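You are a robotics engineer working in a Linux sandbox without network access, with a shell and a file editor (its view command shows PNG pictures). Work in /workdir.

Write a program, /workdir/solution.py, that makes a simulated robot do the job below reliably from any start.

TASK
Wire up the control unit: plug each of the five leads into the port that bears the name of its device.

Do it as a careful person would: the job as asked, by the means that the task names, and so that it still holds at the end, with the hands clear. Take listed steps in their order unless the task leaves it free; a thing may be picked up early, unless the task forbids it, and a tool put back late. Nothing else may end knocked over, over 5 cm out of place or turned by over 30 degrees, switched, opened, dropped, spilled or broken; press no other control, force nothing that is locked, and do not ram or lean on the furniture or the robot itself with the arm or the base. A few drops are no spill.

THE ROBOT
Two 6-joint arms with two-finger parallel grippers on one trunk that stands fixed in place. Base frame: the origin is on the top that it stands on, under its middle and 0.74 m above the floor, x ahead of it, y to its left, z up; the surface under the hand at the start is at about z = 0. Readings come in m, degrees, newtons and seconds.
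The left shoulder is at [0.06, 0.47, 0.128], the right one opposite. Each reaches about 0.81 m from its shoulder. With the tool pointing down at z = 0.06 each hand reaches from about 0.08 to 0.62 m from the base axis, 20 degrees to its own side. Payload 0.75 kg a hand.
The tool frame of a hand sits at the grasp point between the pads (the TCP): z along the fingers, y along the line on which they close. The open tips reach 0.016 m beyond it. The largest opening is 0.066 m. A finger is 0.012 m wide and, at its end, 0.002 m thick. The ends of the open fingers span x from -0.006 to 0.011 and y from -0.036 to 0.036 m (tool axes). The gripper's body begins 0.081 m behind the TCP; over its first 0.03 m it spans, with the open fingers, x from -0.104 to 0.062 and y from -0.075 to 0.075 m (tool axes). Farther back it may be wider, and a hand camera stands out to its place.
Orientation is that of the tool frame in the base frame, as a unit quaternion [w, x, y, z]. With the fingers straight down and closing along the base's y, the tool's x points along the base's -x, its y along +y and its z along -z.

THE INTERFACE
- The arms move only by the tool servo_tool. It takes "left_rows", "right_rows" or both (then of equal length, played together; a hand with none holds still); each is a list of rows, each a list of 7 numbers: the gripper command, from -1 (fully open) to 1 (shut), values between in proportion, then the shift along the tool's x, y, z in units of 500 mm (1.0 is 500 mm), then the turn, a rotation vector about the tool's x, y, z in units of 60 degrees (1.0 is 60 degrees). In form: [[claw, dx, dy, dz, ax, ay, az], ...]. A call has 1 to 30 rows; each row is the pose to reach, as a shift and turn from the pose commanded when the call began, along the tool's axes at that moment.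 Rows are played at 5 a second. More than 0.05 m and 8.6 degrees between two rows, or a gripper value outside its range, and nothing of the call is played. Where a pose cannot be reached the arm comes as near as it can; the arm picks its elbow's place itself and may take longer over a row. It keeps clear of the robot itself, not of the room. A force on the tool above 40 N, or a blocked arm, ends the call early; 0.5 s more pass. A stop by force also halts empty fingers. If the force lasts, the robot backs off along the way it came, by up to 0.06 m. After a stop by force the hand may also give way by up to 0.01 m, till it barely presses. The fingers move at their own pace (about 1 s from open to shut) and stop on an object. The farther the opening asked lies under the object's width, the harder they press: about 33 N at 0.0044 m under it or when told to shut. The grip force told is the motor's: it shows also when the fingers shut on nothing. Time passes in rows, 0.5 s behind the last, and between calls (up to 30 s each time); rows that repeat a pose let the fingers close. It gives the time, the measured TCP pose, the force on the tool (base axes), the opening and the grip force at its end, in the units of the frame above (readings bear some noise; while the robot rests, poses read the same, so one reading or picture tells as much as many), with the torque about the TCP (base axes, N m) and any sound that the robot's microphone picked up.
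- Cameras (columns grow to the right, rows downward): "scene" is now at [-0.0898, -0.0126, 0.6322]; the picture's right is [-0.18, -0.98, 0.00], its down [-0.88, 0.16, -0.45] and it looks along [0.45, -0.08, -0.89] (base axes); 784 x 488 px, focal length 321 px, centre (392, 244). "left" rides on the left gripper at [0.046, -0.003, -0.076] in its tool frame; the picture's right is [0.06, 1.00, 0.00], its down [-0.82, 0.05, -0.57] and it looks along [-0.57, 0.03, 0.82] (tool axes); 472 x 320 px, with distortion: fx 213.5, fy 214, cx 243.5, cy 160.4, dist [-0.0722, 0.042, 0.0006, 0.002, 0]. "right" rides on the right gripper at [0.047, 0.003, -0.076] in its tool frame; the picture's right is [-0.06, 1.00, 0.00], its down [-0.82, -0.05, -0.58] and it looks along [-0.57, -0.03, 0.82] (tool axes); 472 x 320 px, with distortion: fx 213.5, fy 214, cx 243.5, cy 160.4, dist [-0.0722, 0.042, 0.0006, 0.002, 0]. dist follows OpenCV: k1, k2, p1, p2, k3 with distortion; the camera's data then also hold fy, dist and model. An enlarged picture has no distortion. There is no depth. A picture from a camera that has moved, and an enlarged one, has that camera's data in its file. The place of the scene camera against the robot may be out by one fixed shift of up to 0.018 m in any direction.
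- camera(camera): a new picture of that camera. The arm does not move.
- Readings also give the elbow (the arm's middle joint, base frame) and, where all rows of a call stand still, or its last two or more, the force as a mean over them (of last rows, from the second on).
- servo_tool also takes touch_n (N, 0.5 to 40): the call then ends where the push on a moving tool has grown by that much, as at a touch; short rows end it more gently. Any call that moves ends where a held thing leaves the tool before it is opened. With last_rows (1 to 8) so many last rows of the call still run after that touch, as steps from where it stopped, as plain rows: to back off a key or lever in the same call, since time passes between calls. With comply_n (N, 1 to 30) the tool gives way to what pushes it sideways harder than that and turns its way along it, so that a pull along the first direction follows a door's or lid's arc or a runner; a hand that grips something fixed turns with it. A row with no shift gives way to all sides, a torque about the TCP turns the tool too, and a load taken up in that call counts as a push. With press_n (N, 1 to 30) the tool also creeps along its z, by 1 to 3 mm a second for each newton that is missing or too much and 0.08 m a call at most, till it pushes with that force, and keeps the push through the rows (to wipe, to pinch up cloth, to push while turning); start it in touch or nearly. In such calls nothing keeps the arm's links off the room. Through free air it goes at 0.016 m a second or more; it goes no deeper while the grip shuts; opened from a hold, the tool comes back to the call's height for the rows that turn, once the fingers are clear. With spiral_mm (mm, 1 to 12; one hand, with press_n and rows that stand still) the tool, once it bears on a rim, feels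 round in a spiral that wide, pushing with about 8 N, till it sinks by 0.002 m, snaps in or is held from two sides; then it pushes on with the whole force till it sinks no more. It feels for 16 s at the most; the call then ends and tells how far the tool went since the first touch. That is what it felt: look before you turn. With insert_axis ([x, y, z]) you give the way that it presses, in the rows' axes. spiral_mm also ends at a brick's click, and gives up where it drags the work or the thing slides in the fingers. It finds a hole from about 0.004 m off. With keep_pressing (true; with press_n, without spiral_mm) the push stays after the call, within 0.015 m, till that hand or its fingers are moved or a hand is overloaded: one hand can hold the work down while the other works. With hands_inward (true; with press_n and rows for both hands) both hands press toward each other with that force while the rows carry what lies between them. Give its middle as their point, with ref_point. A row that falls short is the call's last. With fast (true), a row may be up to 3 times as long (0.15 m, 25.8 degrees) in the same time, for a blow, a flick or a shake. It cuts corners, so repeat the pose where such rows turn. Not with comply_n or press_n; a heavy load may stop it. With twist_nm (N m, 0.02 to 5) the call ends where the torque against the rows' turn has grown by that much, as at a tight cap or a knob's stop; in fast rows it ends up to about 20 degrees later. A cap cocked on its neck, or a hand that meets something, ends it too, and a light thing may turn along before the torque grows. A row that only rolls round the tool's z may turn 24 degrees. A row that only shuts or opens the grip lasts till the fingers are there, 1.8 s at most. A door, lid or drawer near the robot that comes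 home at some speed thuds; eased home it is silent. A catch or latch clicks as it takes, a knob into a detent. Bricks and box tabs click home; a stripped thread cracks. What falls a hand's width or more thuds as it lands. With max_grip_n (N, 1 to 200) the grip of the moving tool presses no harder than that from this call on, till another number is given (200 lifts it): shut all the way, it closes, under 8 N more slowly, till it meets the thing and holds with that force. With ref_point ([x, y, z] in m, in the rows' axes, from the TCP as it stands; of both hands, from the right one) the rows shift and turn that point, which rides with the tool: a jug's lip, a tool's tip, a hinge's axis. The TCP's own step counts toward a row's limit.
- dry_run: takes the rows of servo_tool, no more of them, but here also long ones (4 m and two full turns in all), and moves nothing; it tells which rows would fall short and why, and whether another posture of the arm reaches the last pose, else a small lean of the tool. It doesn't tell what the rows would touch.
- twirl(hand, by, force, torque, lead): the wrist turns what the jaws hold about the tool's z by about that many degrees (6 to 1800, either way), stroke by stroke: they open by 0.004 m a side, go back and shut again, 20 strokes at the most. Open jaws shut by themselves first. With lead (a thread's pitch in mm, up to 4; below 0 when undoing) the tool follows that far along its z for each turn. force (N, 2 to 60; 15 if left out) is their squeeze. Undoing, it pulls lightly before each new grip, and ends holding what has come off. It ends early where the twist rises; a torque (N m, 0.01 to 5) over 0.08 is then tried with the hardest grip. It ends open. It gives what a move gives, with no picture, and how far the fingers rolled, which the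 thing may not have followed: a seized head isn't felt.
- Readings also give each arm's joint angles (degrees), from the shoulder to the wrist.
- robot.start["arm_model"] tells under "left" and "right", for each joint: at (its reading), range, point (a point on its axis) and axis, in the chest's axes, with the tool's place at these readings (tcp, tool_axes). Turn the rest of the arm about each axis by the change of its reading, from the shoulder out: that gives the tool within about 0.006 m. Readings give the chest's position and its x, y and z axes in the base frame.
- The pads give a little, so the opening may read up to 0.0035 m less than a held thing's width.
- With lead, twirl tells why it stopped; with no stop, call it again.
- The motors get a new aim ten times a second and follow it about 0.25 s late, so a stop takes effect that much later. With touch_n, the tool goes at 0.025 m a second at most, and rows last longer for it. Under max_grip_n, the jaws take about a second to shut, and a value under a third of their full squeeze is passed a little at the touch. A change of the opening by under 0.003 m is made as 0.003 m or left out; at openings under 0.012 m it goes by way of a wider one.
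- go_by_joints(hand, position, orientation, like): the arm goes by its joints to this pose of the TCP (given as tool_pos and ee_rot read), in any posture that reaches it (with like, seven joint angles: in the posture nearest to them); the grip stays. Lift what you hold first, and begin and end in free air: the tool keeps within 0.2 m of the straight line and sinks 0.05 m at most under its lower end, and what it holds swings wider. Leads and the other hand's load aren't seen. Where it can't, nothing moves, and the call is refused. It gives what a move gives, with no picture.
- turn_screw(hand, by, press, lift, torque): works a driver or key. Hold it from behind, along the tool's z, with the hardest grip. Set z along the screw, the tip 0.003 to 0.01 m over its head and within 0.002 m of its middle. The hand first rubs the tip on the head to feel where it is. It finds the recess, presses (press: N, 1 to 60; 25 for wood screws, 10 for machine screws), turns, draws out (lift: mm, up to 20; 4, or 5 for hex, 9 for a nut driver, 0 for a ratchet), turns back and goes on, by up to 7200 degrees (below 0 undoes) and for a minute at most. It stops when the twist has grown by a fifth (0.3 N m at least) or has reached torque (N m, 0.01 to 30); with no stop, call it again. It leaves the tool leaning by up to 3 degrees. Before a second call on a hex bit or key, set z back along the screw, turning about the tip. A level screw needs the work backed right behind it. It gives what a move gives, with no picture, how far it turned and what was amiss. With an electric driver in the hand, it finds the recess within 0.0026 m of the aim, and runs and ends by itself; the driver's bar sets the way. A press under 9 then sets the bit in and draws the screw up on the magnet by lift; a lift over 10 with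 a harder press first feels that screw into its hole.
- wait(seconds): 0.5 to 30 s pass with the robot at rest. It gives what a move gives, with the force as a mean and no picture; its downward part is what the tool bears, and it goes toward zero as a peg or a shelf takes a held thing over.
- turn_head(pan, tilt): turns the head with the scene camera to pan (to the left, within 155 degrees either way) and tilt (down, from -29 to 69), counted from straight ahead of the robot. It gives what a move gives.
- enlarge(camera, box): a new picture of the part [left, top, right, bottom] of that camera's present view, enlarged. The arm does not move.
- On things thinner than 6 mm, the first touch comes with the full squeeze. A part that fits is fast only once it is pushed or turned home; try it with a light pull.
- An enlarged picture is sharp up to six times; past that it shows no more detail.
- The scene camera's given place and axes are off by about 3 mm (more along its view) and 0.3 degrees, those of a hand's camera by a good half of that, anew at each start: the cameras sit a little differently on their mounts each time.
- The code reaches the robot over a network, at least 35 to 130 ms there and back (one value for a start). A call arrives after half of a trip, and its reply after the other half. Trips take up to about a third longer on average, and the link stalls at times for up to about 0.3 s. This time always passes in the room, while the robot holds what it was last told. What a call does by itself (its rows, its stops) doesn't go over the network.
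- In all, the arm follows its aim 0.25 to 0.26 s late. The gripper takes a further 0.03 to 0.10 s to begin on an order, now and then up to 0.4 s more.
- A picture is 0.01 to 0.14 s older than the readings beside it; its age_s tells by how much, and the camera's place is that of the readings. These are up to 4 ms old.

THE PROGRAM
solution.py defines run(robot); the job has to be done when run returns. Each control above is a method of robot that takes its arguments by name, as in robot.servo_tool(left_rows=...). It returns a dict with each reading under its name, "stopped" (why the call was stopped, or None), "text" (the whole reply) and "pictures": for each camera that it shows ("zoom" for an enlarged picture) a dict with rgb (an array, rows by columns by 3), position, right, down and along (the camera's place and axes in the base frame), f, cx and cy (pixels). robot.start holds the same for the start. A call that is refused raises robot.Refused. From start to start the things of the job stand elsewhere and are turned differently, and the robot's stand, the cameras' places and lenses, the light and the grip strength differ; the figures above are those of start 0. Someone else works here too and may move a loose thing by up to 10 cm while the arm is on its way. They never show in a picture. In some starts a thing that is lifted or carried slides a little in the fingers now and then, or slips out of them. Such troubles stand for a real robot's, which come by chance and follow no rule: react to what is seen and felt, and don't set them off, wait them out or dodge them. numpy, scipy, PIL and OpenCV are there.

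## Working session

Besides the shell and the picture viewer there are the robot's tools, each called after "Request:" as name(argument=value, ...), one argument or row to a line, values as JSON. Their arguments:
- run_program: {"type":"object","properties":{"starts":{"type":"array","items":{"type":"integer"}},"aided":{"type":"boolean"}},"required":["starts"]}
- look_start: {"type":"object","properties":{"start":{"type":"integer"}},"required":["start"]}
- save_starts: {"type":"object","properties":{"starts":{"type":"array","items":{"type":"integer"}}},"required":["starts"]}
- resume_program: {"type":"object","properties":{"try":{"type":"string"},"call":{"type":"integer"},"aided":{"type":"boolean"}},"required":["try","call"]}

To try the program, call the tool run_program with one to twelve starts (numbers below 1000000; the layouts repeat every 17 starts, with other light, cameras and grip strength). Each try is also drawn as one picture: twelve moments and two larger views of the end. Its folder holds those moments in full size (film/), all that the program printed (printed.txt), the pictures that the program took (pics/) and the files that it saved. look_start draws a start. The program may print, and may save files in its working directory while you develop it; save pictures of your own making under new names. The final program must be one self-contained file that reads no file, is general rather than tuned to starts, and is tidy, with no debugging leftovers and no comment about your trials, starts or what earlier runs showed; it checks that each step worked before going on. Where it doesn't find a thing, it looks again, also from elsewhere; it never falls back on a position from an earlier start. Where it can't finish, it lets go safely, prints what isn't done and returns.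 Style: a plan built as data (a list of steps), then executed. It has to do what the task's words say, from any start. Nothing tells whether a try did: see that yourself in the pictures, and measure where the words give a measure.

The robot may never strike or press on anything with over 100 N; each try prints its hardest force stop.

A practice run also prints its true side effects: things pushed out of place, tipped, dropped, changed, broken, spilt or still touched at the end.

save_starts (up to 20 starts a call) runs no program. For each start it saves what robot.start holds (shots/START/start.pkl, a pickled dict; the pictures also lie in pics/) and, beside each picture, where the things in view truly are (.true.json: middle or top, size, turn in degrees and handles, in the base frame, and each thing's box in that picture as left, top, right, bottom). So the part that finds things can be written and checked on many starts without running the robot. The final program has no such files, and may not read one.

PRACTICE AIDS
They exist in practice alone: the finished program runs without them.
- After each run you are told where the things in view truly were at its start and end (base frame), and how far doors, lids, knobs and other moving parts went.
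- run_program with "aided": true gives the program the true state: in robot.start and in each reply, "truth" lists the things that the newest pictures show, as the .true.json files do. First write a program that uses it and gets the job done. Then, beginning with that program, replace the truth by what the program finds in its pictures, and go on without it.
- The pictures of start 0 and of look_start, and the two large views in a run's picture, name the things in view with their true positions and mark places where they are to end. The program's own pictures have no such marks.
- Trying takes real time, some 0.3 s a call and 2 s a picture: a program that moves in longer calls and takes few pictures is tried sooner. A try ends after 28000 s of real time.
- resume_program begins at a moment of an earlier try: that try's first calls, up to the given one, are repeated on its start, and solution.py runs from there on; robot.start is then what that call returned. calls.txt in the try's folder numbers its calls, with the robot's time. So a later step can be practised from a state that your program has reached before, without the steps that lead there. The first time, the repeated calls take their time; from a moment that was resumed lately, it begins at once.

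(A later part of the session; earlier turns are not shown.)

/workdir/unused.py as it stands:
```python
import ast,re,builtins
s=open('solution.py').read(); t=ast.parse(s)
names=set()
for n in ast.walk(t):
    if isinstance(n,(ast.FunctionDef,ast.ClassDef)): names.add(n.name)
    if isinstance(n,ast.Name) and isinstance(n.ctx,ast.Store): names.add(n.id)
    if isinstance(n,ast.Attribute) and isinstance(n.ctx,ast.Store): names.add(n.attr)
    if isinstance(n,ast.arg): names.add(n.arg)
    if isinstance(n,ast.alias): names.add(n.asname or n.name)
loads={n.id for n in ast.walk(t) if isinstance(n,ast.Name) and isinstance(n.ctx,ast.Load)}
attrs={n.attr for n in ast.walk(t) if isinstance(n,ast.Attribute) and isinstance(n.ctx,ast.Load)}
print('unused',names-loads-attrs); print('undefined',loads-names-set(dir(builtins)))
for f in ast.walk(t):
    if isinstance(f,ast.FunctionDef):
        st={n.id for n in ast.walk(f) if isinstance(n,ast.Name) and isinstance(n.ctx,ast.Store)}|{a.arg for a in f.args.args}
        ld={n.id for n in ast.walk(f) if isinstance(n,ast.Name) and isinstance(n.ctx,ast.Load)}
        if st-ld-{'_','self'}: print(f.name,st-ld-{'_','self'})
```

Request:
run_program(
  starts=[102,103,104,105,106,107,108,109,110,111,112,113],
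)

```text
start 102: the program ran to its end; ended at 385 s after 324 calls; force stops 0; side effects: none; picture: runs/026_start102/film.png
truly, at the start (base frame, m): grey lead middle [0.231, -0.268, 0.003]; grey plug middle [0.302, -0.026, 0.009], turned 107.0 degrees; yellow lead middle [0.255, -0.252, 0.004]; yellow plug middle [0.302, -0.094, 0.01], turned 107.0 degrees; white lead middle [0.317, -0.214, 0.004]; white plug middle [0.382, -0.156, 0.01], turned 98.0 degrees; blue lead middle [0.201, 0.181, 0.004]; blue plug middle [0.256, 0.104, 0.01], turned 108.0 degrees; orange lead middle [0.143, 0.211, 0.003]; orange plug middle [0.273, 0.045, 0.009], turned 101.0 degrees; spare stop button middle [0.524, -0.293, 0.05], slid to 0.0 (shut 0.0, open 0.008); spare pedal middle [0.381, 0.392, 0.036], turned to -0.0 degrees (shut 0.0, open 11.0)
truly, at the end (base frame, m): grey lead middle [0.347, -0.174, 0.025]; grey plug middle [0.415, 0.136, 0.066], turned -58.0 degrees; yellow lead middle [0.381, -0.145, 0.055]; yellow plug middle [0.462, -0.083, 0.066], turned -60.0 degrees; white lead middle [0.408, -0.082, 0.039]; white plug middle [0.451, -0.028, 0.066], turned -55.0 degrees; blue lead middle [0.367, 0.112, 0.039]; blue plug middle [0.427, 0.081, 0.066], turned -82.0 degrees; orange lead middle [0.278, 0.205, 0.028]; orange plug middle [0.439, 0.026, 0.066], turned -85.0 degrees; spare pedal middle [0.381, 0.392, 0.036], turned to -0.0 degrees (shut 0.0, open 11.0); spare stop button middle [0.524, -0.293, 0.05], slid to 0.0 (shut 0.0, open 0.008)
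truly, parts that move: spare stop button slides from 0 (shut) to 8 (open) mm: 0 at the start, 0 to 0 on the way, 0 at the end; spare pedal turns from 0 (shut) to 11 (open) degrees: -0 at the start, -0 to -0 on the way, -0 at the end

start 103: the program ran to its end; ended at 373 s after 311 calls; force stops 0; side effects: none; picture: runs/026_start103/film.png
truly, at the start (base frame, m): grey lead middle [0.223, -0.261, 0.003]; grey plug middle [0.298, -0.019, 0.009], turned 92.0 degrees; yellow lead middle [0.249, -0.242, 0.004]; yellow plug middle [0.299, -0.085, 0.009], turned 95.0 degrees; white lead middle [0.289, -0.21, 0.004]; white plug middle [0.306, -0.122, 0.01], turned 100.0 degrees; blue lead middle [0.231, 0.193, 0.004]; blue plug middle [0.306, 0.124, 0.01], turned 93.0 degrees; orange lead middle [0.186, 0.221, 0.004]; orange plug middle [0.339, 0.041, 0.009], turned 95.0 degrees; spare pedal middle [0.413, 0.387, 0.036], turned to -0.0 degrees (shut 0.0, open 11.0); spare stop button middle [0.516, -0.306, 0.05], slid to 0.0 (shut 0.0, open 0.008)
truly, at the end (base frame, m): grey lead middle [0.353, -0.18, 0.029]; grey plug middle [0.432, 0.129, 0.066], turned -69.0 degrees; yellow lead middle [0.4, -0.141, 0.047]; yellow plug middle [0.467, -0.093, 0.066], turned -63.0 degrees; white lead middle [0.413, -0.089, 0.04]; white plug middle [0.458, -0.037, 0.066], turned -66.0 degrees; blue lead middle [0.378, 0.109, 0.038]; blue plug middle [0.441, 0.073, 0.066], turned -98.0 degrees; orange lead middle [0.329, 0.127, 0.028]; orange plug middle [0.45, 0.018, 0.067], turned -103.0 degrees; spare pedal middle [0.413, 0.387, 0.036], turned to -0.0 degrees (shut 0.0, open 11.0); spare stop button middle [0.516, -0.306, 0.05], slid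 to 0.0 (shut 0.0, open 0.008)
truly, parts that move: spare pedal turns from 0 (shut) to 11 (open) degrees: -0 at the start, -0 to -0 on the way, -0 at the end; spare stop button slides from 0 (shut) to 8 (open) mm: 0 at the start, 0 to 0 on the way, 0 at the end

start 104: the program ran to its end; ended at 361 s after 308 calls; force stops 0; side effects: none; picture: runs/026_start104/film.png
truly, at the start (base frame, m): grey lead middle [0.18, -0.181, 0.003]; grey plug middle [0.323, 0.037, 0.009], turned 88.0 degrees; yellow lead middle [0.204, -0.172, 0.004]; yellow plug middle [0.29, -0.035, 0.009], turned 86.0 degrees; white lead middle [0.274, -0.147, 0.004]; white plug middle [0.347, -0.087, 0.01], turned 84.0 degrees; blue lead middle [0.302, 0.267, 0.004]; blue plug middle [0.349, 0.184, 0.01], turned 76.0 degrees; orange lead middle [0.258, 0.301, 0.003]; orange plug middle [0.353, 0.119, 0.009], turned 78.0 degrees; spare stop button middle [0.45, -0.299, 0.05], slid to 0.0 (shut 0.0, open 0.008); spare pedal middle [0.53, 0.396, 0.036], turned to -0.0 degrees (shut 0.0, open 11.0)
truly, at the end (base frame, m): grey lead middle [0.323, -0.133, 0.027]; grey plug middle [0.482, 0.142, 0.066], turned -87.0 degrees; yellow lead middle [0.387, -0.109, 0.05]; yellow plug middle [0.458, -0.081, 0.066], turned -84.0 degrees; white lead middle [0.405, -0.063, 0.039]; white plug middle [0.464, -0.025, 0.066], turned -80.0 degrees; blue lead middle [0.425, 0.135, 0.037]; blue plug middle [0.476, 0.086, 0.066], turned -123.0 degrees; orange lead middle [0.384, 0.164, 0.028]; orange plug middle [0.47, 0.03, 0.066], turned -124.0 degrees; spare stop button middle [0.45, -0.299, 0.05], slid to 0.0 (shut 0.0, open 0.008); spare pedal middle [0.53, 0.396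, 0.036], turned to -0.0 degrees (shut 0.0, open 11.0)
truly, parts that move: spare stop button slides from 0 (shut) to 8 (open) mm: 0 at the start, 0 to 0 on the way, 0 at the end; spare pedal turns from 0 (shut) to 11 (open) degrees: -0 at the start, -0 to -0 on the way, -0 at the end

start 105: the program ran to its end; ended at 378 s after 313 calls; force stops 0; side effects: none; picture: runs/026_start105/film.png
truly, at the start (base frame, m): grey lead middle [0.221, -0.165, 0.003]; grey plug middle [0.371, 0.089, 0.009], turned 92.0 degrees; yellow lead middle [0.246, -0.153, 0.004]; yellow plug middle [0.341, -0.019, 0.009], turned 81.0 degrees; white lead middle [0.301, -0.127, 0.004]; white plug middle [0.37, -0.063, 0.01], turned 89.0 degrees; blue lead middle [0.304, 0.265, 0.004]; blue plug middle [0.359, 0.168, 0.01], turned 86.0 degrees; orange lead middle [0.263, 0.316, 0.004]; orange plug middle [0.379, 0.127, 0.009], turned 89.0 degrees; spare stop button middle [0.487, -0.267, 0.05], slid to 0.0 (shut 0.0, open 0.008); spare pedal middle [0.521, 0.432, 0.036], turned to -0.0 degrees (shut 0.0, open 11.0)
truly, at the end (base frame, m): grey lead middle [0.347, -0.111, 0.03]; grey plug middle [0.49, 0.175, 0.066], turned -70.0 degrees; yellow lead middle [0.409, -0.083, 0.052]; yellow plug middle [0.48, -0.049, 0.066], turned -69.0 degrees; white lead middle [0.429, -0.035, 0.04]; white plug middle [0.483, 0.007, 0.066], turned -79.0 degrees; blue lead middle [0.43, 0.168, 0.037]; blue plug middle [0.487, 0.119, 0.066], turned -118.0 degrees; orange lead middle [0.381, 0.198, 0.027]; orange plug middle [0.485, 0.063, 0.066], turned -120.0 degrees; spare pedal middle [0.521, 0.432, 0.036], turned to -0.0 degrees (shut 0.0, open 11.0);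 spare stop button middle [0.487, -0.267, 0.05], slid to 0.0 (shut 0.0, open 0.008)
truly, parts that move: spare stop button slides from 0 (shut) to 8 (open) mm: 0 at the start, 0 to 0 on the way, 0 at the end; spare pedal turns from 0 (shut) to 11 (open) degrees: -0 at the start, -0 to -0 on the way, -0 at the end

start 106: the program ran to its end; ended at 375 s after 311 calls; force stops 0; side effects: none; picture: runs/026_start106/film.png
truly, at the start (base frame, m): grey lead middle [0.237, -0.224, 0.003]; grey plug middle [0.349, 0.014, 0.009], turned 88.0 degrees; yellow lead middle [0.267, -0.209, 0.004]; yellow plug middle [0.348, -0.059, 0.009], turned 92.0 degrees; white lead middle [0.306, -0.192, 0.004]; white plug middle [0.335, -0.112, 0.01], turned 93.0 degrees; blue lead middle [0.306, 0.233, 0.004]; blue plug middle [0.372, 0.174, 0.01], turned 91.0 degrees; orange lead middle [0.267, 0.255, 0.004]; orange plug middle [0.394, 0.07, 0.009], turned 98.0 degrees; spare stop button middle [0.518, -0.31, 0.05], slid to 0.0 (shut 0.0, open 0.008); spare pedal middle [0.513, 0.39, 0.036], turned to -0.0 degrees (shut 0.0, open 11.0)
truly, at the end (base frame, m): grey lead middle [0.372, -0.164, 0.028]; grey plug middle [0.496, 0.132, 0.066], turned -73.0 degrees; yellow lead middle [0.425, -0.131, 0.047]; yellow plug middle [0.499, -0.092, 0.066], turned -84.0 degrees; white lead middle [0.451, -0.079, 0.043]; white plug middle [0.499, -0.036, 0.066], turned -93.0 degrees; blue lead middle [0.442, 0.118, 0.038]; blue plug middle [0.497, 0.076, 0.066], turned -93.0 degrees; orange lead middle [0.392, 0.149, 0.028]; orange plug middle [0.498, 0.02, 0.066], turned -98.0 degrees; spare pedal middle [0.513, 0.39, 0.036], turned to -0.0 degrees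 (shut 0.0, open 11.0); spare stop button middle [0.518, -0.31, 0.05], slid to 0.0 (shut 0.0, open 0.008)
truly, parts that move: spare stop button slides from 0 (shut) to 8 (open) mm: 0 at the start, 0 to 0 on the way, 0 at the end; spare pedal turns from 0 (shut) to 11 (open) degrees: -0 at the start, -0 to -0 on the way, -0 at the end

start 107: the program ran to its end; ended at 360 s after 304 calls; force stops 0; side effects: none; picture: runs/026_start107/film.png
truly, at the start (base frame, m): grey lead middle [0.248, -0.264, 0.003]; grey plug middle [0.345, -0.042, 0.009], turned 90.0 degrees; yellow lead middle [0.281, -0.247, 0.004]; yellow plug middle [0.352, -0.094, 0.009], turned 96.0 degrees; white lead middle [0.324, -0.223, 0.004]; white plug middle [0.356, -0.145, 0.01], turned 93.0 degrees; blue lead middle [0.288, 0.204, 0.004]; blue plug middle [0.328, 0.129, 0.01], turned 89.0 degrees; orange lead middle [0.258, 0.23, 0.003]; orange plug middle [0.396, 0.089, 0.009], turned 97.0 degrees; spare stop button middle [0.538, -0.334, 0.05], slid to 0.0 (shut 0.0, open 0.008); spare pedal middle [0.502, 0.365, 0.036], turned to -0.0 degrees (shut 0.0, open 11.0)
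truly, at the end (base frame, m): grey lead middle [0.386, -0.192, 0.027]; grey plug middle [0.497, 0.106, 0.066], turned -68.0 degrees; yellow lead middle [0.441, -0.158, 0.049]; yellow plug middle [0.51, -0.118, 0.066], turned -81.0 degrees; white lead middle [0.458, -0.109, 0.04]; white plug middle [0.507, -0.062, 0.066], turned -67.0 degrees; blue lead middle [0.447, 0.088, 0.041]; blue plug middle [0.5, 0.05, 0.066], turned -99.0 degrees; orange lead middle [0.395, 0.112, 0.028]; orange plug middle [0.504, -0.006, 0.066], turned -115.0 degrees; spare pedal middle [0.502, 0.365, 0.036], turned to -0.0 degrees (shut 0.0, open 11.0); spare stop button middle [0.538, -0.334, 0.05], slid to 0.0 (shut 0.0, open 0.008)
truly, parts that move: spare stop button slides from 0 (shut) to 8 (open) mm: 0 at the start, 0 to 0 on the way, 0 at the end; spare pedal turns from 0 (shut) to 11 (open) degrees: -0 at the start, -0 to -0 on the way, -0 at the end

start 108: the program ran to its end; ended at 364 s after 304 calls; force stops 0; side effects: none; picture: runs/026_start108/film.png
truly, at the start (base frame, m): grey lead middle [0.246, -0.163, 0.003]; grey plug middle [0.383, 0.095, 0.009], turned 92.0 degrees; yellow lead middle [0.287, -0.144, 0.004]; yellow plug middle [0.395, 0.025, 0.01], turned 88.0 degrees; white lead middle [0.32, -0.115, 0.004]; white plug middle [0.371, -0.024, 0.01], turned 93.0 degrees; blue lead middle [0.321, 0.275, 0.004]; blue plug middle [0.372, 0.177, 0.01], turned 83.0 degrees; orange lead middle [0.268, 0.318, 0.003]; orange plug middle [0.363, 0.137, 0.009], turned 92.0 degrees; spare stop button middle [0.516, -0.262, 0.05], slid to 0.0 (shut 0.0, open 0.008); spare pedal middle [0.537, 0.438, 0.036], turned to -0.0 degrees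 (shut 0.0, open 11.0)
truly, at the end (base frame, m): grey lead middle [0.376, -0.108, 0.033]; grey plug middle [0.511, 0.181, 0.066], turned -68.0 degrees; yellow lead middle [0.41, -0.087, 0.039]; yellow plug middle [0.506, -0.043, 0.066], turned -78.0 degrees; white lead middle [0.454, -0.03, 0.04]; white plug middle [0.507, 0.013, 0.066], turned -72.0 degrees; blue lead middle [0.456, 0.17, 0.038]; blue plug middle [0.51, 0.125, 0.066], turned -96.0 degrees; orange lead middle [0.408, 0.197, 0.03]; orange plug middle [0.508, 0.069, 0.066], turned -114.0 degrees; spare pedal middle [0.537, 0.438, 0.036], turned to -0.0 degrees (shut 0.0, open 11.0); spare stop button middle [0.516, -0.262, 0.05], slid to 0.0 (shut 0.0, open 0.008)
truly, parts that move: spare stop button slides from 0 (shut) to 8 (open) mm: 0 at the start, 0 to 0 on the way, 0 at the end; spare pedal turns from 0 (shut) to 11 (open) degrees: -0 at the start, -0 to -0 on the way, -0 at the end

start 109: the program ran to its end; ended at 391 s after 309 calls; force stops 0; side effects: none; picture: runs/026_start109/film.png
truly, at the start (base frame, m): grey lead middle [0.229, -0.265, 0.003]; grey plug middle [0.302, 0.014, 0.009], turned 109.0 degrees; yellow lead middle [0.246, -0.245, 0.004]; yellow plug middle [0.285, -0.079, 0.01], turned 96.0 degrees; white lead middle [0.294, -0.212, 0.004]; white plug middle [0.327, -0.123, 0.01], turned 107.0 degrees; blue lead middle [0.21, 0.186, 0.004]; blue plug middle [0.291, 0.132, 0.01], turned 103.0 degrees; orange lead middle [0.136, 0.216, 0.003]; orange plug middle [0.263, 0.089, 0.009], turned 103.0 degrees; spare stop button middle [0.516, -0.298, 0.05], slid to 0.0 (shut 0.0, open 0.008); spare pedal middle [0.378, 0.388, 0.036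], turned to -0.0 degrees (shut 0.0, open 11.0)
truly, at the end (base frame, m): grey lead middle [0.342, -0.18, 0.028]; grey plug middle [0.411, 0.132, 0.066], turned -61.0 degrees; yellow lead middle [0.389, -0.142, 0.045]; yellow plug middle [0.456, -0.088, 0.066], turned -64.0 degrees; white lead middle [0.403, -0.086, 0.04]; white plug middle [0.445, -0.033, 0.066], turned -58.0 degrees; blue lead middle [0.356, 0.109, 0.036]; blue plug middle [0.422, 0.077, 0.066], turned -103.0 degrees; orange lead middle [0.314, 0.121, 0.03]; orange plug middle [0.434, 0.022, 0.066], turned -101.0 degrees; spare pedal middle [0.378, 0.388, 0.036], turned to -0.0 degrees (shut 0.0, open 11.0); spare stop button middle [0.516, -0.298, 0.05], slid to 0.0 (shut 0.0, open 0.008)
truly, parts that move: spare stop button slides from 0 (shut) to 8 (open) mm: 0 at the start, 0 to 0 on the way, 0 at the end; spare pedal turns from 0 (shut) to 11 (open) degrees: -0 at the start, -0 to -0 on the way, -0 at the end

start 110: the program ran to its end; ended at 398 s after 316 calls; force stops 0; side effects: none; picture: runs/026_start110/film.png
truly, at the start (base frame, m): grey lead middle [0.27, -0.277, 0.003]; grey plug middle [0.332, 0.008, 0.009], turned 111.0 degrees; yellow lead middle [0.307, -0.245, 0.004]; yellow plug middle [0.364, -0.059, 0.01], turned 97.0 degrees; white lead middle [0.347, -0.211, 0.004]; white plug middle [0.403, -0.131, 0.01], turned 102.0 degrees; blue lead middle [0.235, 0.187, 0.004]; blue plug middle [0.313, 0.148, 0.01], turned 104.0 degrees; orange lead middle [0.161, 0.202, 0.003]; orange plug middle [0.289, 0.074, 0.009], turned 100.0 degrees; spare stop button middle [0.56, -0.303, 0.05], slid to 0.0 (shut 0.0, open 0.008); spare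 pedal middle [0.403, 0.379, 0.036], turned to -0.0 degrees (shut 0.0, open 11.0)
truly, at the end (base frame, m): grey lead middle [0.385, -0.193, 0.03]; grey plug middle [0.442, 0.123, 0.066], turned -58.0 degrees; yellow lead middle [0.416, -0.159, 0.038]; yellow plug middle [0.494, -0.095, 0.066], turned -62.0 degrees; white lead middle [0.439, -0.096, 0.039]; white plug middle [0.481, -0.04, 0.066], turned -58.0 degrees; blue lead middle [0.392, 0.098, 0.038]; blue plug middle [0.456, 0.069, 0.066], turned -99.0 degrees; orange lead middle [0.346, 0.109, 0.03]; orange plug middle [0.468, 0.014, 0.066], turned -102.0 degrees; spare pedal middle [0.403, 0.379, 0.036], turned to -0.0 degrees (shut 0.0, open 11.0); spare stop button middle [0.56, -0.303, 0.05], slid to 0.0 (shut 0.0, open 0.008)
truly, parts that move: spare stop button slides from 0 (shut) to 8 (open) mm: 0 at the start, 0 to 0 on the way, 0 at the end; spare pedal turns from 0 (shut) to 11 (open) degrees: -0 at the start, -0 to -0 on the way, -0 at the end

start 111: the program ran to its end; ended at 373 s after 312 calls; force stops 0; side effects: none; picture: runs/026_start111/film.png
truly, at the start (base frame, m): grey lead middle [0.23, -0.283, 0.003]; grey plug middle [0.308, -0.048, 0.009], turned 98.0 degrees; yellow lead middle [0.278, -0.264, 0.004]; yellow plug middle [0.363, -0.11, 0.01], turned 103.0 degrees; white lead middle [0.32, -0.247, 0.004]; white plug middle [0.371, -0.178, 0.01], turned 101.0 degrees; blue lead middle [0.266, 0.172, 0.004]; blue plug middle [0.329, 0.095, 0.01], turned 93.0 degrees; orange lead middle [0.223, 0.198, 0.004]; orange plug middle [0.357, 0.01, 0.009], turned 98.0 degrees; spare stop button middle [0.527, -0.341, 0.05], slid to 0.0 (shut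 0.0, open 0.008); spare pedal middle [0.461, 0.356, 0.036], turned to -0.0 degrees (shut 0.0, open 11.0)
truly, at the end (base frame, m): grey lead middle [0.38, -0.122, 0.022]; grey plug middle [0.467, 0.097, 0.066], turned -59.0 degrees; yellow lead middle [0.4, -0.179, 0.052]; yellow plug middle [0.489, -0.126, 0.066], turned -69.0 degrees; white lead middle [0.438, -0.117, 0.042]; white plug middle [0.484, -0.07, 0.066], turned -78.0 degrees; blue lead middle [0.414, 0.08, 0.038]; blue plug middle [0.473, 0.042, 0.066], turned -84.0 degrees; orange lead middle [0.339, 0.181, 0.026]; orange plug middle [0.478, -0.014, 0.066], turned -89.0 degrees; spare pedal middle [0.461, 0.356, 0.036], turned to -0.0 degrees (shut 0.0, open 11.0); spare stop button middle [0.527, -0.341, 0.05], slid to 0.0 (shut 0.0, open 0.008)
truly, parts that move: spare stop button slides from 0 (shut) to 8 (open) mm: 0 at the start, 0 to 0 on the way, 0 at the end; spare pedal turns from 0 (shut) to 11 (open) degrees: -0 at the start, -0 to -0 on the way, -0 at the end

start 112: the program ran to its end; ended at 385 s after 301 calls; force stops 0; side effects: none; picture: runs/026_start112/film.png
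truly, at the start (base frame, m): grey lead middle [0.274, -0.294, 0.003]; grey plug middle [0.354, -0.017, 0.009], turned 98.0 degrees; yellow lead middle [0.318, -0.276, 0.004]; yellow plug middle [0.407, -0.112, 0.01], turned 97.0 degrees; white lead middle [0.342, -0.247, 0.004]; white plug middle [0.37, -0.161, 0.01], turned 98.0 degrees; blue lead middle [0.296, 0.139, 0.004]; blue plug middle [0.38, 0.066, 0.01], turned 100.0 degrees; orange lead middle [0.236, 0.188, 0.004]; orange plug middle [0.384, 0.026, 0.009], turned 92.0 degrees; spare stop button middle [0.563, -0.348, 0.05], slid to 0.0 (shut 0.0, open 0.008); spare pedal middle [0.471, 0.346, 0.036], turned to -0.0 degrees (shut 0.0, open 11.0)
truly, at the end (base frame, m): grey lead middle [0.401, -0.221, 0.032]; grey plug middle [0.486, 0.088, 0.066], turned -63.0 degrees; yellow lead middle [0.433, -0.189, 0.04]; yellow plug middle [0.517, -0.134, 0.066], turned -84.0 degrees; white lead middle [0.464, -0.128, 0.04]; white plug middle [0.509, -0.078, 0.066], turned -79.0 degrees; blue lead middle [0.431, 0.07, 0.037]; blue plug middle [0.494, 0.032, 0.066], turned -92.0 degrees; orange lead middle [0.354, 0.165, 0.028]; orange plug middle [0.501, -0.023, 0.066], turned -94.0 degrees; spare pedal middle [0.471, 0.346, 0.036], turned to -0.0 degrees (shut 0.0, open 11.0); spare stop button middle [0.563, -0.348, 0.05], slid to 0.0 (shut 0.0, open 0.008)
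truly, parts that move: spare stop button slides from 0 (shut) to 8 (open) mm: 0 at the start, 0 to 0 on the way, 0 at the end; spare pedal turns from 0 (shut) to 11 (open) degrees: -0 at the start, -0 to -0 on the way, -0 at the end

start 113: the program ran to its end; ended at 391 s after 318 calls; force stops 0; side effects: none; picture: runs/026_start113/film.png
truly, at the start (base frame, m): grey lead middle [0.239, -0.271, 0.003]; grey plug middle [0.29, 0.005, 0.009], turned 109.0 degrees; yellow lead middle [0.273, -0.235, 0.004]; yellow plug middle [0.312, -0.046, 0.01], turned 94.0 degrees; white lead middle [0.324, -0.193, 0.004]; white plug middle [0.378, -0.1, 0.01], turned 101.0 degrees; blue lead middle [0.238, 0.179, 0.004]; blue plug middle [0.327, 0.12, 0.01], turned 98.0 degrees; orange lead middle [0.166, 0.207, 0.003]; orange plug middle [0.299, 0.054, 0.009], turned 103.0 degrees; spare stop button middle [0.536, -0.304, 0.05], slid to 0.0 (shut 0.0, open 0.008); spare pedal middle [0.402, 0.383, 0.036], turned to -0.0 degrees (shut 0.0, open 11.0)
truly, at the end (base frame, m): grey lead middle [0.364, -0.184, 0.029]; grey plug middle [0.433, 0.126, 0.066], turned -56.0 degrees; yellow lead middle [0.39, -0.164, 0.043]; yellow plug middle [0.477, -0.094, 0.066], turned -68.0 degrees; white lead middle [0.421, -0.095, 0.037]; white plug middle [0.466, -0.039, 0.066], turned -62.0 degrees; blue lead middle [0.379, 0.104, 0.037]; blue plug middle [0.444, 0.071, 0.066], turned -82.0 degrees; orange lead middle [0.296, 0.196, 0.027]; orange plug middle [0.455, 0.016, 0.066], turned -83.0 degrees; spare pedal middle [0.402, 0.383, 0.036], turned to -0.0 degrees (shut 0.0, open 11.0); spare stop button middle [0.536, -0.304, 0.05], slid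 to 0.0 (shut 0.0, open 0.008)
truly, parts that move: spare stop button slides from 0 (shut) to 8 (open) mm: 0 at the start, 0 to 0 on the way, 0 at the end; spare pedal turns from 0 (shut) to 11 (open) degrees: -0 at the start, -0 to -0 on the way, -0 at the end
```

```bash
cd /workdir && cat build.sh && ./build.sh final && python3 unused.py; awk 'length>120' solution.py | head; grep -nE 'dbg|log\(|record\(|snapshot|practice|FAULT|open\(|truth' solution.py; wc -l solution.py
```

```text
#!/bin/bash
cd /workdir
if [ "$1" = final ]; then cat src/[a-y]_*.py | grep -v '#dbg$' > solution.py; else cat src/[a-z]_*.py > solution.py; fi
python3 -c "import ast;ast.parse(open('/workdir/solution.py').read())" && wc -l solution.py
1515 solution.py
unused {'run', '_', '__init__'}
undefined {'trouble', 'refusal'}
dark_to_light {'shown'}
90:        self.colour = np.log(self.rgb + 12)
91:        self.grey = np.log(self.rgb.mean(2) + 12)
439:    light = cv2.GaussianBlur(np.log(view.rgb.max(2) + 12), (0, 0), 0.7)
475:    grey = cv2.GaussianBlur(np.log(rgb.max(2) + 12), (0, 0), 2)
477:    near, wide = (np.log(cv2.medianBlur(rgb.astype(np.uint8), size) + 12.0) for size in (13, 51))
1515 solution.py
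```

```bash
cd /workdir && sed -n 1,520p solution.py
```

```text
"""Plug each of the five leads into the port of the control unit that bears its device's name."""

from collections import namedtuple
from itertools import product

import cv2
import numpy as np
from scipy import ndimage
from scipy.optimize import linear_sum_assignment
from scipy.spatial.transform import Rotation

MM = 1e-3
DEG = np.pi / 180
AHEAD, LEFT, UP = np.eye(3)
inv, norm = np.linalg.inv, np.linalg.norm


class Trouble(Exception):
    """A step did not have the result it was meant to have."""


# ---------------------------------------------------------------- geometry

def unit(vectors):
    return vectors / np.maximum(norm(vectors, axis=-1, keepdims=True), 1e-12)


def dot(a, b):
    return np.sum(a * b, -1, keepdims=True)


def turn(vector):
    return Rotation.from_rotvec(vector).as_matrix()


def turn_of(matrix):
    return Rotation.from_matrix(matrix).as_rotvec()


def frame(axes=np.eye(3), origin=(0, 0, 0)):
    pose = np.eye(4)
    pose[:3, :3], pose[:3, 3] = axes, origin
    return pose


def shift(offset):
    return frame(origin=offset)


def level_frame(origin, heading):
    return frame(turn(heading * UP), origin)


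def heading_of(direction):
    return np.arctan2(direction[1], direction[0])


def apply(pose, points):
    return np.asarray(points) @ pose[:3, :3].T + pose[:3, 3]


def nudge(step, pivot):
    """The motion made of the shift step[:3] and the turn step[3:] about the pivot."""
    axes = turn(step[3:])
    return frame(axes, pivot - axes @ pivot + step[:3])


def corners(pose, *half_size):
    """The corners of a rectangle or box about the origin of a frame."""
    half = np.pad(half_size, (0, 3 - len(half_size)))
    return apply(pose, half * (np.indices((2, 2, 2)).reshape(3, -1).T * 2 - 1))


def distance(a, b):
    return norm(a[:3, 3] - b[:3, 3])


def gap(start, goal):
    """The shift and turn that take one pose to another."""
    return np.r_[goal[:3, 3] - start[:3, 3], turn_of(goal[:3, :3] @ start[:3, :3].T)]


# ---------------------------------------------------------------- pictures

class View:
    """An undistorted picture with its camera."""

    def __init__(self, picture):
        self.rgb = np.asarray(picture["rgb"], np.float32)
        self.colour = np.log(self.rgb + 12)
        self.grey = np.log(self.rgb.mean(2) + 12)
        u, _, vt = np.linalg.svd(np.column_stack([picture[k] for k in ("right", "down", "along")]))
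        self.pose = frame(u @ vt, picture["position"])
        self.f = float(picture["f"])
        self.centre = np.array([picture["cx"], picture["cy"]]) - 0.5
        self.size = np.array(self.grey.shape[::-1])

    def pixels(self, points):
        """Where points given in the camera's frame appear."""
        return self.centre + self.f * points[..., :2] / np.maximum(points[..., 2:], MM)

    def inside(self, pixels, margin=2):
        return np.all((pixels >= margin) & (pixels <= self.size - 1 - margin), axis=-1)

    def scale(self, points):
        """Pixels to the millimetre at these points."""
        return MM * self.f / np.median(abs(points[..., 2]))

    def flattened(self, image, plane, xs, ys):
        """The image as seen square-on to a plane in the camera's frame, and which of it is in view."""
        points = apply(plane, np.stack(np.broadcast_arrays(xs[None, :], ys[:, None], 0.0), -1))
        pixels = self.pixels(points)
        blur = max(0.3, 0.4 * abs(xs[1] - xs[0]) / MM * self.scale(points))
        return sample(cv2.GaussianBlur(image, (0, 0), blur), pixels), self.inside(pixels, 0)


def sample(image, pixels):
    """Bilinear samples of an image at an array of pixels of any shape."""
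    flat = np.clip(pixels, -1e4, 1e4).astype(np.float32).reshape(-1, 2)
    count = len(flat)
    flat = np.pad(flat, ((0, -count % 1024), (0, 0))).reshape(-1, 1024, 2)
    values = cv2.remap(image, flat, None, cv2.INTER_LINEAR, borderMode=cv2.BORDER_REPLICATE)
    return values.reshape((-1,) + image.shape[2:])[:count].reshape(pixels.shape[:-1] + image.shape[2:])


def hue_stressed(colours):
    """Colours in a space where a change of hue counts for more than one of brightness."""
    grey = colours.mean(-1, keepdims=True)
    return grey / np.sqrt(3) + (colours - grey)


def climb(score, seeds, sigma, spreads=(0.4, 0.25, 0.15, 0.1, 0.05), tries=50):
    """Improve each seed by random steps that shrink; gives the results and their scores, best first."""
    rng = np.random.default_rng(0)
    for spread in spreads:
        trials = seeds[:, None] + rng.normal(size=(len(seeds), tries, len(sigma))) * sigma * spread
        trials[:, 0] = seeds
        scores = score(trials.reshape(-1, len(sigma))).reshape(len(seeds), tries)
        seeds = trials[np.arange(len(seeds)), scores.argmax(1)]
    order = np.argsort(-scores.max(1))
    return seeds[order], scores.max(1)[order]


def best_guesses(score, sigma, count, keep):
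    guesses = np.random.default_rng(0).normal(size=(count, len(sigma))) * sigma
    guesses[0] = 0
    return guesses[np.argsort(-score(guesses))[:keep]]


def edge_slopes(image, pixels, normals, reach):
    """The slope of the image across each edge, at half-pixel steps within the reach."""
    offsets = np.arange(-reach - 1, reach + 1.01, 0.5)
    tangents = normals[:, ::-1] * [1, -1]
    line = pixels[:, None] + offsets[:, None] * normals[:, None]
    values = sum(sample(image, line + t * tangents[:, None]) for t in (-1, 0, 1)) / 3
    return offsets[2:-2], (values[:, 4:] + values[:, 3:-1] - values[:, 1:-3] - values[:, :-4]) / 2


def edge_peaks(offsets, strength):
    """The offset and strength of the clearest edge in each row, nearer ones being preferred."""
    rows = np.arange(len(strength))
    best = np.argmax(strength * np.exp(-0.5 * (offsets / offsets[-1]) ** 2), 1)
    inner = np.clip(best, 1, len(offsets) - 2)
    a, b, c = (strength[rows, inner + k] for k in (-1, 0, 1))
    between = np.clip(0.5 * (a - c) / np.minimum(a - 2 * b + c, -1e-6), -1, 1)
    return offsets[inner] + 0.5 * between, np.where(best == inner, b, 0)


def edge_normals(view, points, tangents):
    pixels = view.pixels(points)
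    return pixels, unit(view.pixels(points + 1e-4 * tangents) - pixels)[..., ::-1] * [1, -1]


def robust_step(jacobian, residual, weight, scale, prior_step, prior_sigma):
    """A least-squares step that ignores outliers and leans on a prior."""
    step = np.zeros(jacobian.shape[1])
    for widen in (4, 2, 1.4, 1, 1):
        error = (residual - jacobian @ step) / (scale * widen)
        w = weight / (1 + error ** 2) ** 2 / scale ** 2
        hessian = jacobian.T @ (w[:, None] * jacobian) + np.diag(prior_sigma ** -2.0)
        step = np.linalg.solve(hessian, jacobian.T @ (w * residual) + prior_step / prior_sigma ** 2)
    return step


def fit_edges(views, outline, strength, sigma, reaches, state=None):
    """Fit a model's edges to pictures from one camera.

    outline(state) gives edge points and tangents in the camera's frame; strength(view, pixels, normals,
    reach, shown) gives offsets and how edge-like each is, from 0 to 1; reaches are in mm.
    Gives the state and, for each point, whether it is in view and whether an edge lies on it."""
    state = np.zeros(len(sigma)) if state is None else np.array(state)
    for reach_mm in reaches:
        points, tangents = outline(state)
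        moved = np.array([outline(state + 1e-5 * e)[0] for e in np.eye(len(sigma))])
        parts, seen, found = [], np.zeros(len(points), bool), np.zeros(len(points), bool)
        for view in views:
            pixels, normals = edge_normals(view, points, tangents)
            shown = view.inside(pixels, 3)
            if not shown.any():
                continue
            pixels, normals, per_mm = pixels[shown], normals[shown], view.scale(points[shown])
            reach = max(2.0, np.ceil(reach_mm * per_mm))
            offset, level = edge_peaks(*strength(view, pixels, normals, reach, shown))
            jacobian = np.sum((view.pixels(moved[:, shown]) - pixels) * normals, -1).T / 1e-5
            weight = np.clip((level - 0.1) / 0.25, 0, 1)
            parts.append((jacobian, offset, weight, np.full(len(offset), max(0.5, reach / 4))))
            seen |= shown
            found[shown] |= (weight > 0.3) & (abs(offset) < max(1.0, 0.12 * per_mm))
        if not parts:
            break
        state += robust_step(*(np.concatenate(p) for p in zip(*parts)), -state, sigma)
    return state, seen, found


# ---------------------------------------------------------------- the control unit
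# Its frame lies on the middle port, with x toward the names and y along the row of ports.

PORTS, PITCH, RING_RADIUS, UNIT_TOP = 5, 56 * MM, 13.05 * MM, 50 * MM
ARROW = np.array([[19.9, 0, 0], [28.1, -5.3, 0], [28.1, 5.3, 0]]) * MM


def port_centre(port):
    return (port - PORTS // 2) * PITCH * LEFT


def spokes(count):
    angle = np.linspace(0, 2 * np.pi, count, endpoint=False)
    return np.column_stack([np.cos(angle), np.sin(angle), 0 * angle])


def at_every_port(points):
    return np.vstack([points + port_centre(port) for port in range(PORTS)])


def panel_edges():
    """Points and tangents on the outlines of the rings and arrows, dark lying on the same side of each."""
    points, tangents = [RING_RADIUS * spokes(48)], [np.cross(spokes(48), UP)]
    for a, b in zip(ARROW, np.roll(ARROW, -1, 0)):
        points.append(a + np.outer([0.3, 0.5, 0.7], b - a))
        tangents.append(np.tile(unit(a - b), (3, 1)))
    return at_every_port(np.vstack(points)), np.tile(np.vstack(tangents), (PORTS, 1))


PANEL_POINTS, PANEL_TANGENTS = panel_edges()
PANEL_DARK = at_every_port(np.vstack([9.5 * MM * spokes(10), ARROW.mean(0), ARROW.mean(0)]))
PANEL_LIGHT = at_every_port(np.vstack([17 * MM * spokes(10), ARROW.mean(0) + np.outer([-9, 9], MM * LEFT)]))


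def fit_panel(views, panel, pivot, sigma):
    """Refine the unit's pose in the camera's frame; also gives how much of each port's outline was found."""
    def outline(state):
        pose = nudge(state, pivot) @ panel
        return apply(pose, PANEL_POINTS), PANEL_TANGENTS @ pose[:3, :3].T

    def dark_to_light(view, pixels, normals, reach, shown):
        offsets, slope = edge_slopes(view.grey, pixels, normals, reach)
        return offsets, 1.5 * slope

    state, _, found = fit_edges(views, outline, dark_to_light, sigma, (3, 2, 1, 0.5, 0.5))
    return nudge(state, pivot) @ panel, found.reshape(PORTS, -1).mean(1)


def search_panel(views, panel, pivot, sigma):
    """Like fit_panel, for a pose that is known only roughly."""
    view = views[0]
    pairs = apply(panel, np.stack([PANEL_DARK, PANEL_LIGHT])) - pivot
    image = cv2.GaussianBlur(view.grey, (0, 0), 1.0)

    def score(steps):
        moved = np.einsum("nij,abj->nabi", turn(steps[:, 3:]), pairs) + (pivot + steps[:, :3])[:, None, None]
        pixels = view.pixels(moved)
        values = sample(image, pixels)
        contrast = np.clip(values[:, 1] - values[:, 0], -0.4, 0.4) * view.inside(pixels).all(1)
        return contrast.sum(1) - 0.15 * np.sum((steps / sigma) ** 2, 1)

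    steps, _ = climb(score, best_guesses(score, sigma, 6000, 40), sigma)
    fits = [fit_panel(views, nudge(step, pivot) @ panel, pivot, sigma) for step in (np.zeros(6), *steps[:4])]
    return max(fits, key=lambda fit: fit[1].sum())


def spot_unit(view):
    """The unit's rough pose in the base frame, as the best row of five dark rings in a wide picture."""
    step = 2 * MM
    xs, ys = np.arange(0.2, 0.8, step), np.arange(-0.45, 0.45, step)
    grey, _ = view.flattened(view.grey, inv(view.pose) @ shift(UNIT_TOP * UP), xs, ys)
    radius = np.hypot(*np.mgrid[-10:11, -10:11]) * step

    def ring_mean(image, inner, outer):
        ring = ((radius > inner * MM) & (radius < outer * MM)).astype(np.float32)
        return cv2.filter2D(image, -1, ring / ring.sum())

    around = ring_mean(grey, 15, 19)
    unevenness = np.sqrt(np.maximum(ring_mean(grey ** 2, 15, 19) - around ** 2, 0))
    ringness = around - ring_mean(grey, 6, 11.5) - unevenness
    rows = []
    for heading in np.arange(-60, 61, 1.5) * DEG:
        offsets = at_every_port(np.zeros(3)) @ turn(heading * UP).T / step
        total = sum(ndimage.shift(ringness, -offset[1::-1], order=0, cval=-1) for offset in offsets)
        row, column = np.unravel_index(total.argmax(), total.shape)
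        rows.append((total.max(), xs[column], ys[row], heading))
    _, x, y, heading = max(rows)
    return level_frame([x, y, UNIT_TOP], heading)


# ---------------------------------------------------------------- the plugs
# A plug is placed by its tip and its axis, which points from the lead to the tip.

BODY_RADIUS, TIP_TO_MIDDLE, TIP_TO_BOOT = 9.3 * MM, 28 * MM, 51 * MM
# Its outline, as (mm from the tip, radius in mm): stretches of the side with their numbers of points,
# and rims with the radius that shows from the front and from behind.
PLUG_SIDES = [((2.6, 4.5), (9.5, 4.5), 10), ((14.0, 9.37), (39.0, 9.37), 12),
              ((41.2, 8.9), (45.0, 7.3), 3), ((48.0, 4.56), (54.6, 3.63), 6)]
PLUG_RIMS = [(0.0, 3.35, 3.35), (12.15, 8.7, 8.7), (46.18, 6.8, 4.8), (56.03, 3.43, 2.3)]
PLUG_PARTS = np.repeat(np.arange(12), [n for *_, n in PLUG_SIDES for _ in "lr"] + [7] * len(PLUG_RIMS))


def plug_axes(tip, axis):
    """The directions from a plug's axis toward the camera and to the side, in the camera's frame."""
    facing = unit(axis * dot(tip, axis) - tip)
    return facing, np.cross(axis, facing)


def plug_outline(tip, axis):
    """Points and tangents on the outline of one or many plugs, in the camera's frame."""
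    tip, axis = tip[..., None, :], axis[..., None, :]
    facing, side = plug_axes(tip, axis)
    points, tangents = [], []
    for near, far, count in PLUG_SIDES:
        back, radius = np.linspace(near, far, count).T[..., None] * MM
        flare = (far[1] - near[1]) / (far[0] - near[0])
        lean = np.clip((radius + flare * (dot(tip, axis) - back)) / -dot(tip, facing), -1, 1)
        for sign in (-1, 1):
            radial = facing * lean + sign * side * np.sqrt(1 - lean ** 2)
            points.append(tip - back * axis + radius * radial)
            tangents.append(unit(flare * radial - axis))
    angle = np.linspace(-0.75, 0.75, 7)[:, None]
    radial = np.cos(angle) * facing + np.sin(angle) * side
    for back, from_front, from_behind in np.array(PLUG_RIMS) * MM:
        points.append(tip - back * axis + np.where(dot(tip, axis) > back, from_behind, from_front) * radial)
        tangents.append(np.cross(axis, radial))
    return np.concatenate(points, -2), np.concatenate(tangents, -2)


def plug_face(tip, axis, backs, across, radius):
    """A grid of points on the side of a plug that faces the camera; lengths in mm."""
    tip, axis = tip[..., None, :], axis[..., None, :]
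    facing, side = plug_axes(tip, axis)
    back, aside = (MM * grid.reshape(-1, 1) for grid in np.meshgrid(backs, across))
    return tip - back * axis + aside * side + np.sqrt(np.maximum((radius * MM) ** 2 - aside ** 2, 0)) * facing


def moved_plug(tip, axis, steps):
    """A plug moved by steps: along its axis, sideways, toward the camera, swing and tilt."""
    facing, side = plug_axes(tip, axis)
    along, aside, nearer, swing, tilt = np.moveaxis(steps, -1, 0)[..., None]
    new_axis = unit(axis + swing * side + tilt * facing)
    return tip + (along - TIP_TO_MIDDLE) * axis + aside * side + nearer * facing + TIP_TO_MIDDLE * new_axis, new_axis


def fit_plug(views, tip, axis, sigma, state=None, reaches=(2, 1.2, 0.7, 0.4, 0.4)):
    """Refine a plug's place in the camera's frame; also gives the share of its outline that was found."""
    def any_contrast(view, pixels, normals, reach, shown):
        offsets, slope = edge_slopes(view.rgb, pixels, normals, reach)
        level = np.mean([sample(view.rgb, pixels + k * reach * normals) for k in (-1, 0, 1)], 0)[:, None]
        strength = norm(hue_stressed(slope / (level + 12)), axis=-1)
        strength /= strength + 0.3
        for part in np.unique(PLUG_PARTS[shown]):
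            rows = PLUG_PARTS[shown] == part
            strength[rows] = (strength[rows] + strength[rows].mean(0)) / 2
        return offsets, strength

    state, seen, found = fit_edges(views, lambda s: plug_outline(*moved_plug(tip, axis, s)), any_contrast,
                                   sigma, reaches, state)
    return (*moved_plug(tip, axis, state), found.sum() / max(seen.sum(), len(seen) / 2))


def plug_scorer(view, blur):
    """A function that tells how much a picture, blurred by so many pixels, looks like plugs in given places."""
    blur = max(0.7, blur)
    colour = hue_stressed(cv2.GaussianBlur(view.colour, (0, 0), blur))
    light = cv2.GaussianBlur(view.colour.max(2), (0, 0), blur)
    down, right = (2.5 * blur * slope for slope in np.gradient(colour, axis=(0, 1)))
    tensor = np.stack([(right * right).sum(2), 2 * (right * down).sum(2), (down * down).sum(2)], -1)

    def score(tips, axes):
        pixels, normals = edge_normals(view, *plug_outline(tips, axes))
        slopes = sample(tensor, pixels)
        across = dot(slopes, np.stack([normals[..., 0] ** 2, normals.prod(-1), normals[..., 1] ** 2], -1))[..., 0]
        along = slopes[..., 0] + slopes[..., 2] - across
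        edge = np.maximum(np.sqrt(abs(across)) - np.sqrt(abs(along)), 0) * view.inside(pixels)
        body = view.pixels(plug_face(tips, axes, np.linspace(15, 39, 7), [-5, 0, 5], 9.3))
        boot = view.pixels(plug_face(tips, axes, [48.5, 51.5, 54.5], [-1.5, 1.5], 4.2))
        darker = np.median(sample(light, body), -1, keepdims=True) - sample(light, boot)
        stripes = sample(colour, body).reshape(-1, 3, 7, 3)
        patchy = np.sort(norm(stripes - np.median(stripes, 2, keepdims=True), axis=-1))[..., 4].mean(-1)
        outlined = (edge / (edge + 0.15)).mean(-1)
        return outlined + 0.2 * np.clip(darker, -0.3, 0.8).mean(-1) - 0.5 * np.minimum(patchy, 0.2)

    return score


def search_plug(view, tip, axis, sigma):
    """Like fit_plug, for a place that is known only roughly."""
    scorer = plug_scorer(view, 0.6 * view.scale(tip))

    def score(steps):
        return scorer(*moved_plug(tip, axis, steps)) - 0.003 * np.sum((steps / sigma) ** 2, 1)

    steps, _ = climb(score, best_guesses(score, sigma, 2000, 12), sigma, (0.4, 0.25, 0.15, 0.1, 0.05), 30)
    fits = [fit_plug([view], tip, axis, sigma, step, (1.2, 0.7, 0.4, 0.4)) for step in steps[:6]]
    return max(fits, key=lambda fit: fit[2] + scorer(*fit[:2]))


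def fit_held_plug(views, tip, axis):
    """Like fit_plug, for close views of both ends; the tilt is tried from several sides."""
    sigma, reaches = np.array([3 * MM, 3 * MM, 3 * MM, 0.1, 0.1]), (1, 0.6, 0.4, 0.25, 0.25)
    fits = [fit_plug(views, tip, axis, sigma, [0, 0, 0, 0, tilt * DEG], reaches) for tilt in (0, -3, 3)]
    return max(fits, key=lambda fit: fit[2])


STANDING_DEPTHS = np.arange(0, 14, 0.2) * MM


def standing_plugs(panel, port):
    """The tips and the axis of a plug at each depth in a port."""
    return apply(panel, port_centre(port) - np.outer(STANDING_DEPTHS, UP)), -panel[:3, 2]


def port_occupancy(view, panel, port):
    """Above zero where a plug's outline shows at a port, below where the marks that it would hide do."""
    dark = [[10, 0, 0], [9, 3, 0], [9, -3, 0], [25, 0, 0], [26.5, 2, 0], [26.5, -2, 0]]
    light = [[16.5, 0, 0], [16, 4, 0], [16, -4, 0], [31, 0, 0], [21, 5, 0], [21, -5, 0]]
    marks = sample(view.grey, view.pixels(apply(panel, port_centre(port) + MM * np.array([light, dark]))))
    return plug_scorer(view, 1.0)(*standing_plugs(panel, port)).max() - np.median(marks[0] - marks[1])


def standing_depth(view, panel, port):
    """How deep a plug stands in a port, told by the two ends of its dark boot; None if they do not show."""
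    light = cv2.GaussianBlur(np.log(view.rgb.max(2) + 12), (0, 0), 0.7)

    def level(back, radius):
        points = plug_face(*standing_plugs(panel, port), [back - 0.5, back + 0.5], [-1.2, 0, 1.2], radius)
        return sample(light, view.pixels(points)).mean(-1)

    contrast = level(45, 6) - level(47.5, 4.6) + level(57.5, 2.3) - level(54.5, 3.6)
    return STANDING_DEPTHS[contrast.argmax()] if contrast.max() > 0.45 else None


def plug_tint(view, tip, axis):
    """The colour of a lying plug's body against that of the surface around it, dark things there left out."""
    def colours(backs, across):
        return sample(view.colour, view.pixels(plug_face(tip, axis, backs, across, 9.3)))

    aside = np.arange(14, 40, 3)
    around = colours(np.arange(-10, 70, 5), np.r_[aside, -aside])
    around = around[around.mean(1) > np.percentile(around.mean(1), 75) - 0.4]
    return np.median(colours(np.arange(17, 38, 2), np.arange(-6, 7, 2)), 0) - np.median(around, 0)


Sighting = namedtuple("Sighting", "pose tint quality")


def peaks(strength, least, count):
    rows, columns = np.nonzero((strength == ndimage.maximum_filter(strength, 11)) & (strength > least))
    return np.column_stack([rows, columns])[np.argsort(-strength[rows, columns])[:count]]


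def spot_plugs(view, plane, half_size, doubt=0.5 * MM):
    """What may be plugs lying on part of a plane whose height is in some doubt, in the base frame.

    The search sets out from the plane's own pose, from dark spots like a boot and from patches like a body."""
    plane = inv(view.pose) @ plane @ shift(BODY_RADIUS * UP)
    xs, ys = (np.arange(-half, half, MM) for half in half_size)
    rgb, shown = view.flattened(view.rgb, plane, xs, ys)
    grey = cv2.GaussianBlur(np.log(rgb.max(2) + 12), (0, 0), 2)
    boots = cv2.morphologyEx(grey, cv2.MORPH_CLOSE, np.ones((23, 23))) - grey
    near, wide = (np.log(cv2.medianBlur(rgb.astype(np.uint8), size) + 12.0) for size in (13, 51))
    bodies = cv2.GaussianBlur(norm(hue_stressed(near - wide), axis=-1), (0, 0), 5)
    rough, fine = (plug_scorer(view, blur * view.scale(plane[:3, 3])) for blur in (1.0, 0.6))

    def placed(states):
        axes = np.column_stack([np.cos(states[:, 2]), np.sin(states[:, 2]), 0 * states[:, 2]])
        return apply(plane, states * [1, 1, 0] + TIP_TO_MIDDLE * axes), axes @ plane[:3, :3].T

    seeds = list(best_guesses(lambda states: rough(*placed(states)), np.array([12 * MM, 12 * MM, 5 * DEG]), 1500, 12))
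    headings = np.arange(0, 360, 5) * DEG
    offsets = np.vstack([np.zeros(3), 2.2 * MM * spokes(6), 4.4 * MM * spokes(12)])
    for strength, least, behind in ((boots, 0.35, TIP_TO_BOOT - TIP_TO_MIDDLE), (bodies, 0.06, 0)):
        for row, column in peaks(strength * shown, least, 20):
            x, y = xs[column] + behind * np.cos(headings), ys[row] + behind * np.sin(headings)
            states = (np.column_stack([x, y, headings])[:, None] + offsets).reshape(-1, 3)
            seeds += list(states[np.argsort(-rough(*placed(states)))[:8]])
    sigma = np.array([6 * MM, 6 * MM, 12 * DEG])
    states, _ = climb(lambda states: rough(*placed(states)), np.array(seeds), sigma, (0.3, 0.2), 16)
    states, levels = climb(lambda states: fine(*placed(states)), states[:160], sigma, (0.3, 0.2, 0.1), 24)
    sightings, taken = [], []
    for tip, axis, level in zip(*placed(states), levels):
        if level < 0.35 or any(norm(tip - other) < 3 * MM for other in taken):
            continue
        taken.append(tip)
        tip, axis, share = fit_plug([view], tip, axis, np.array([3 * MM, 3 * MM, doubt, 0.1, 0.02]))
        pose = level_frame(apply(view.pose, tip - TIP_TO_MIDDLE * axis), heading_of(view.pose[:3, :3] @ axis))
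        sightings.append(Sighting(pose, plug_tint(view, tip, axis), (fine(tip, axis)[0] + share) / 2))
    return sightings


def distinct(sightings):
    """The best sighting in each place, best first."""
    kept = []
    for sighting in sorted(sightings, key=lambda sighting: -sighting.quality):
        if all(distance(sighting.pose, other.pose) > 17 * MM for other in kept):
            kept.append(sighting)
    return kept


# ---------------------------------------------------------------- the names
# A device's label is read by comparing it with the names that the unit bears.

INK_STEP, LABEL_HEIGHT = 0.5 * MM, 30 * MM
```

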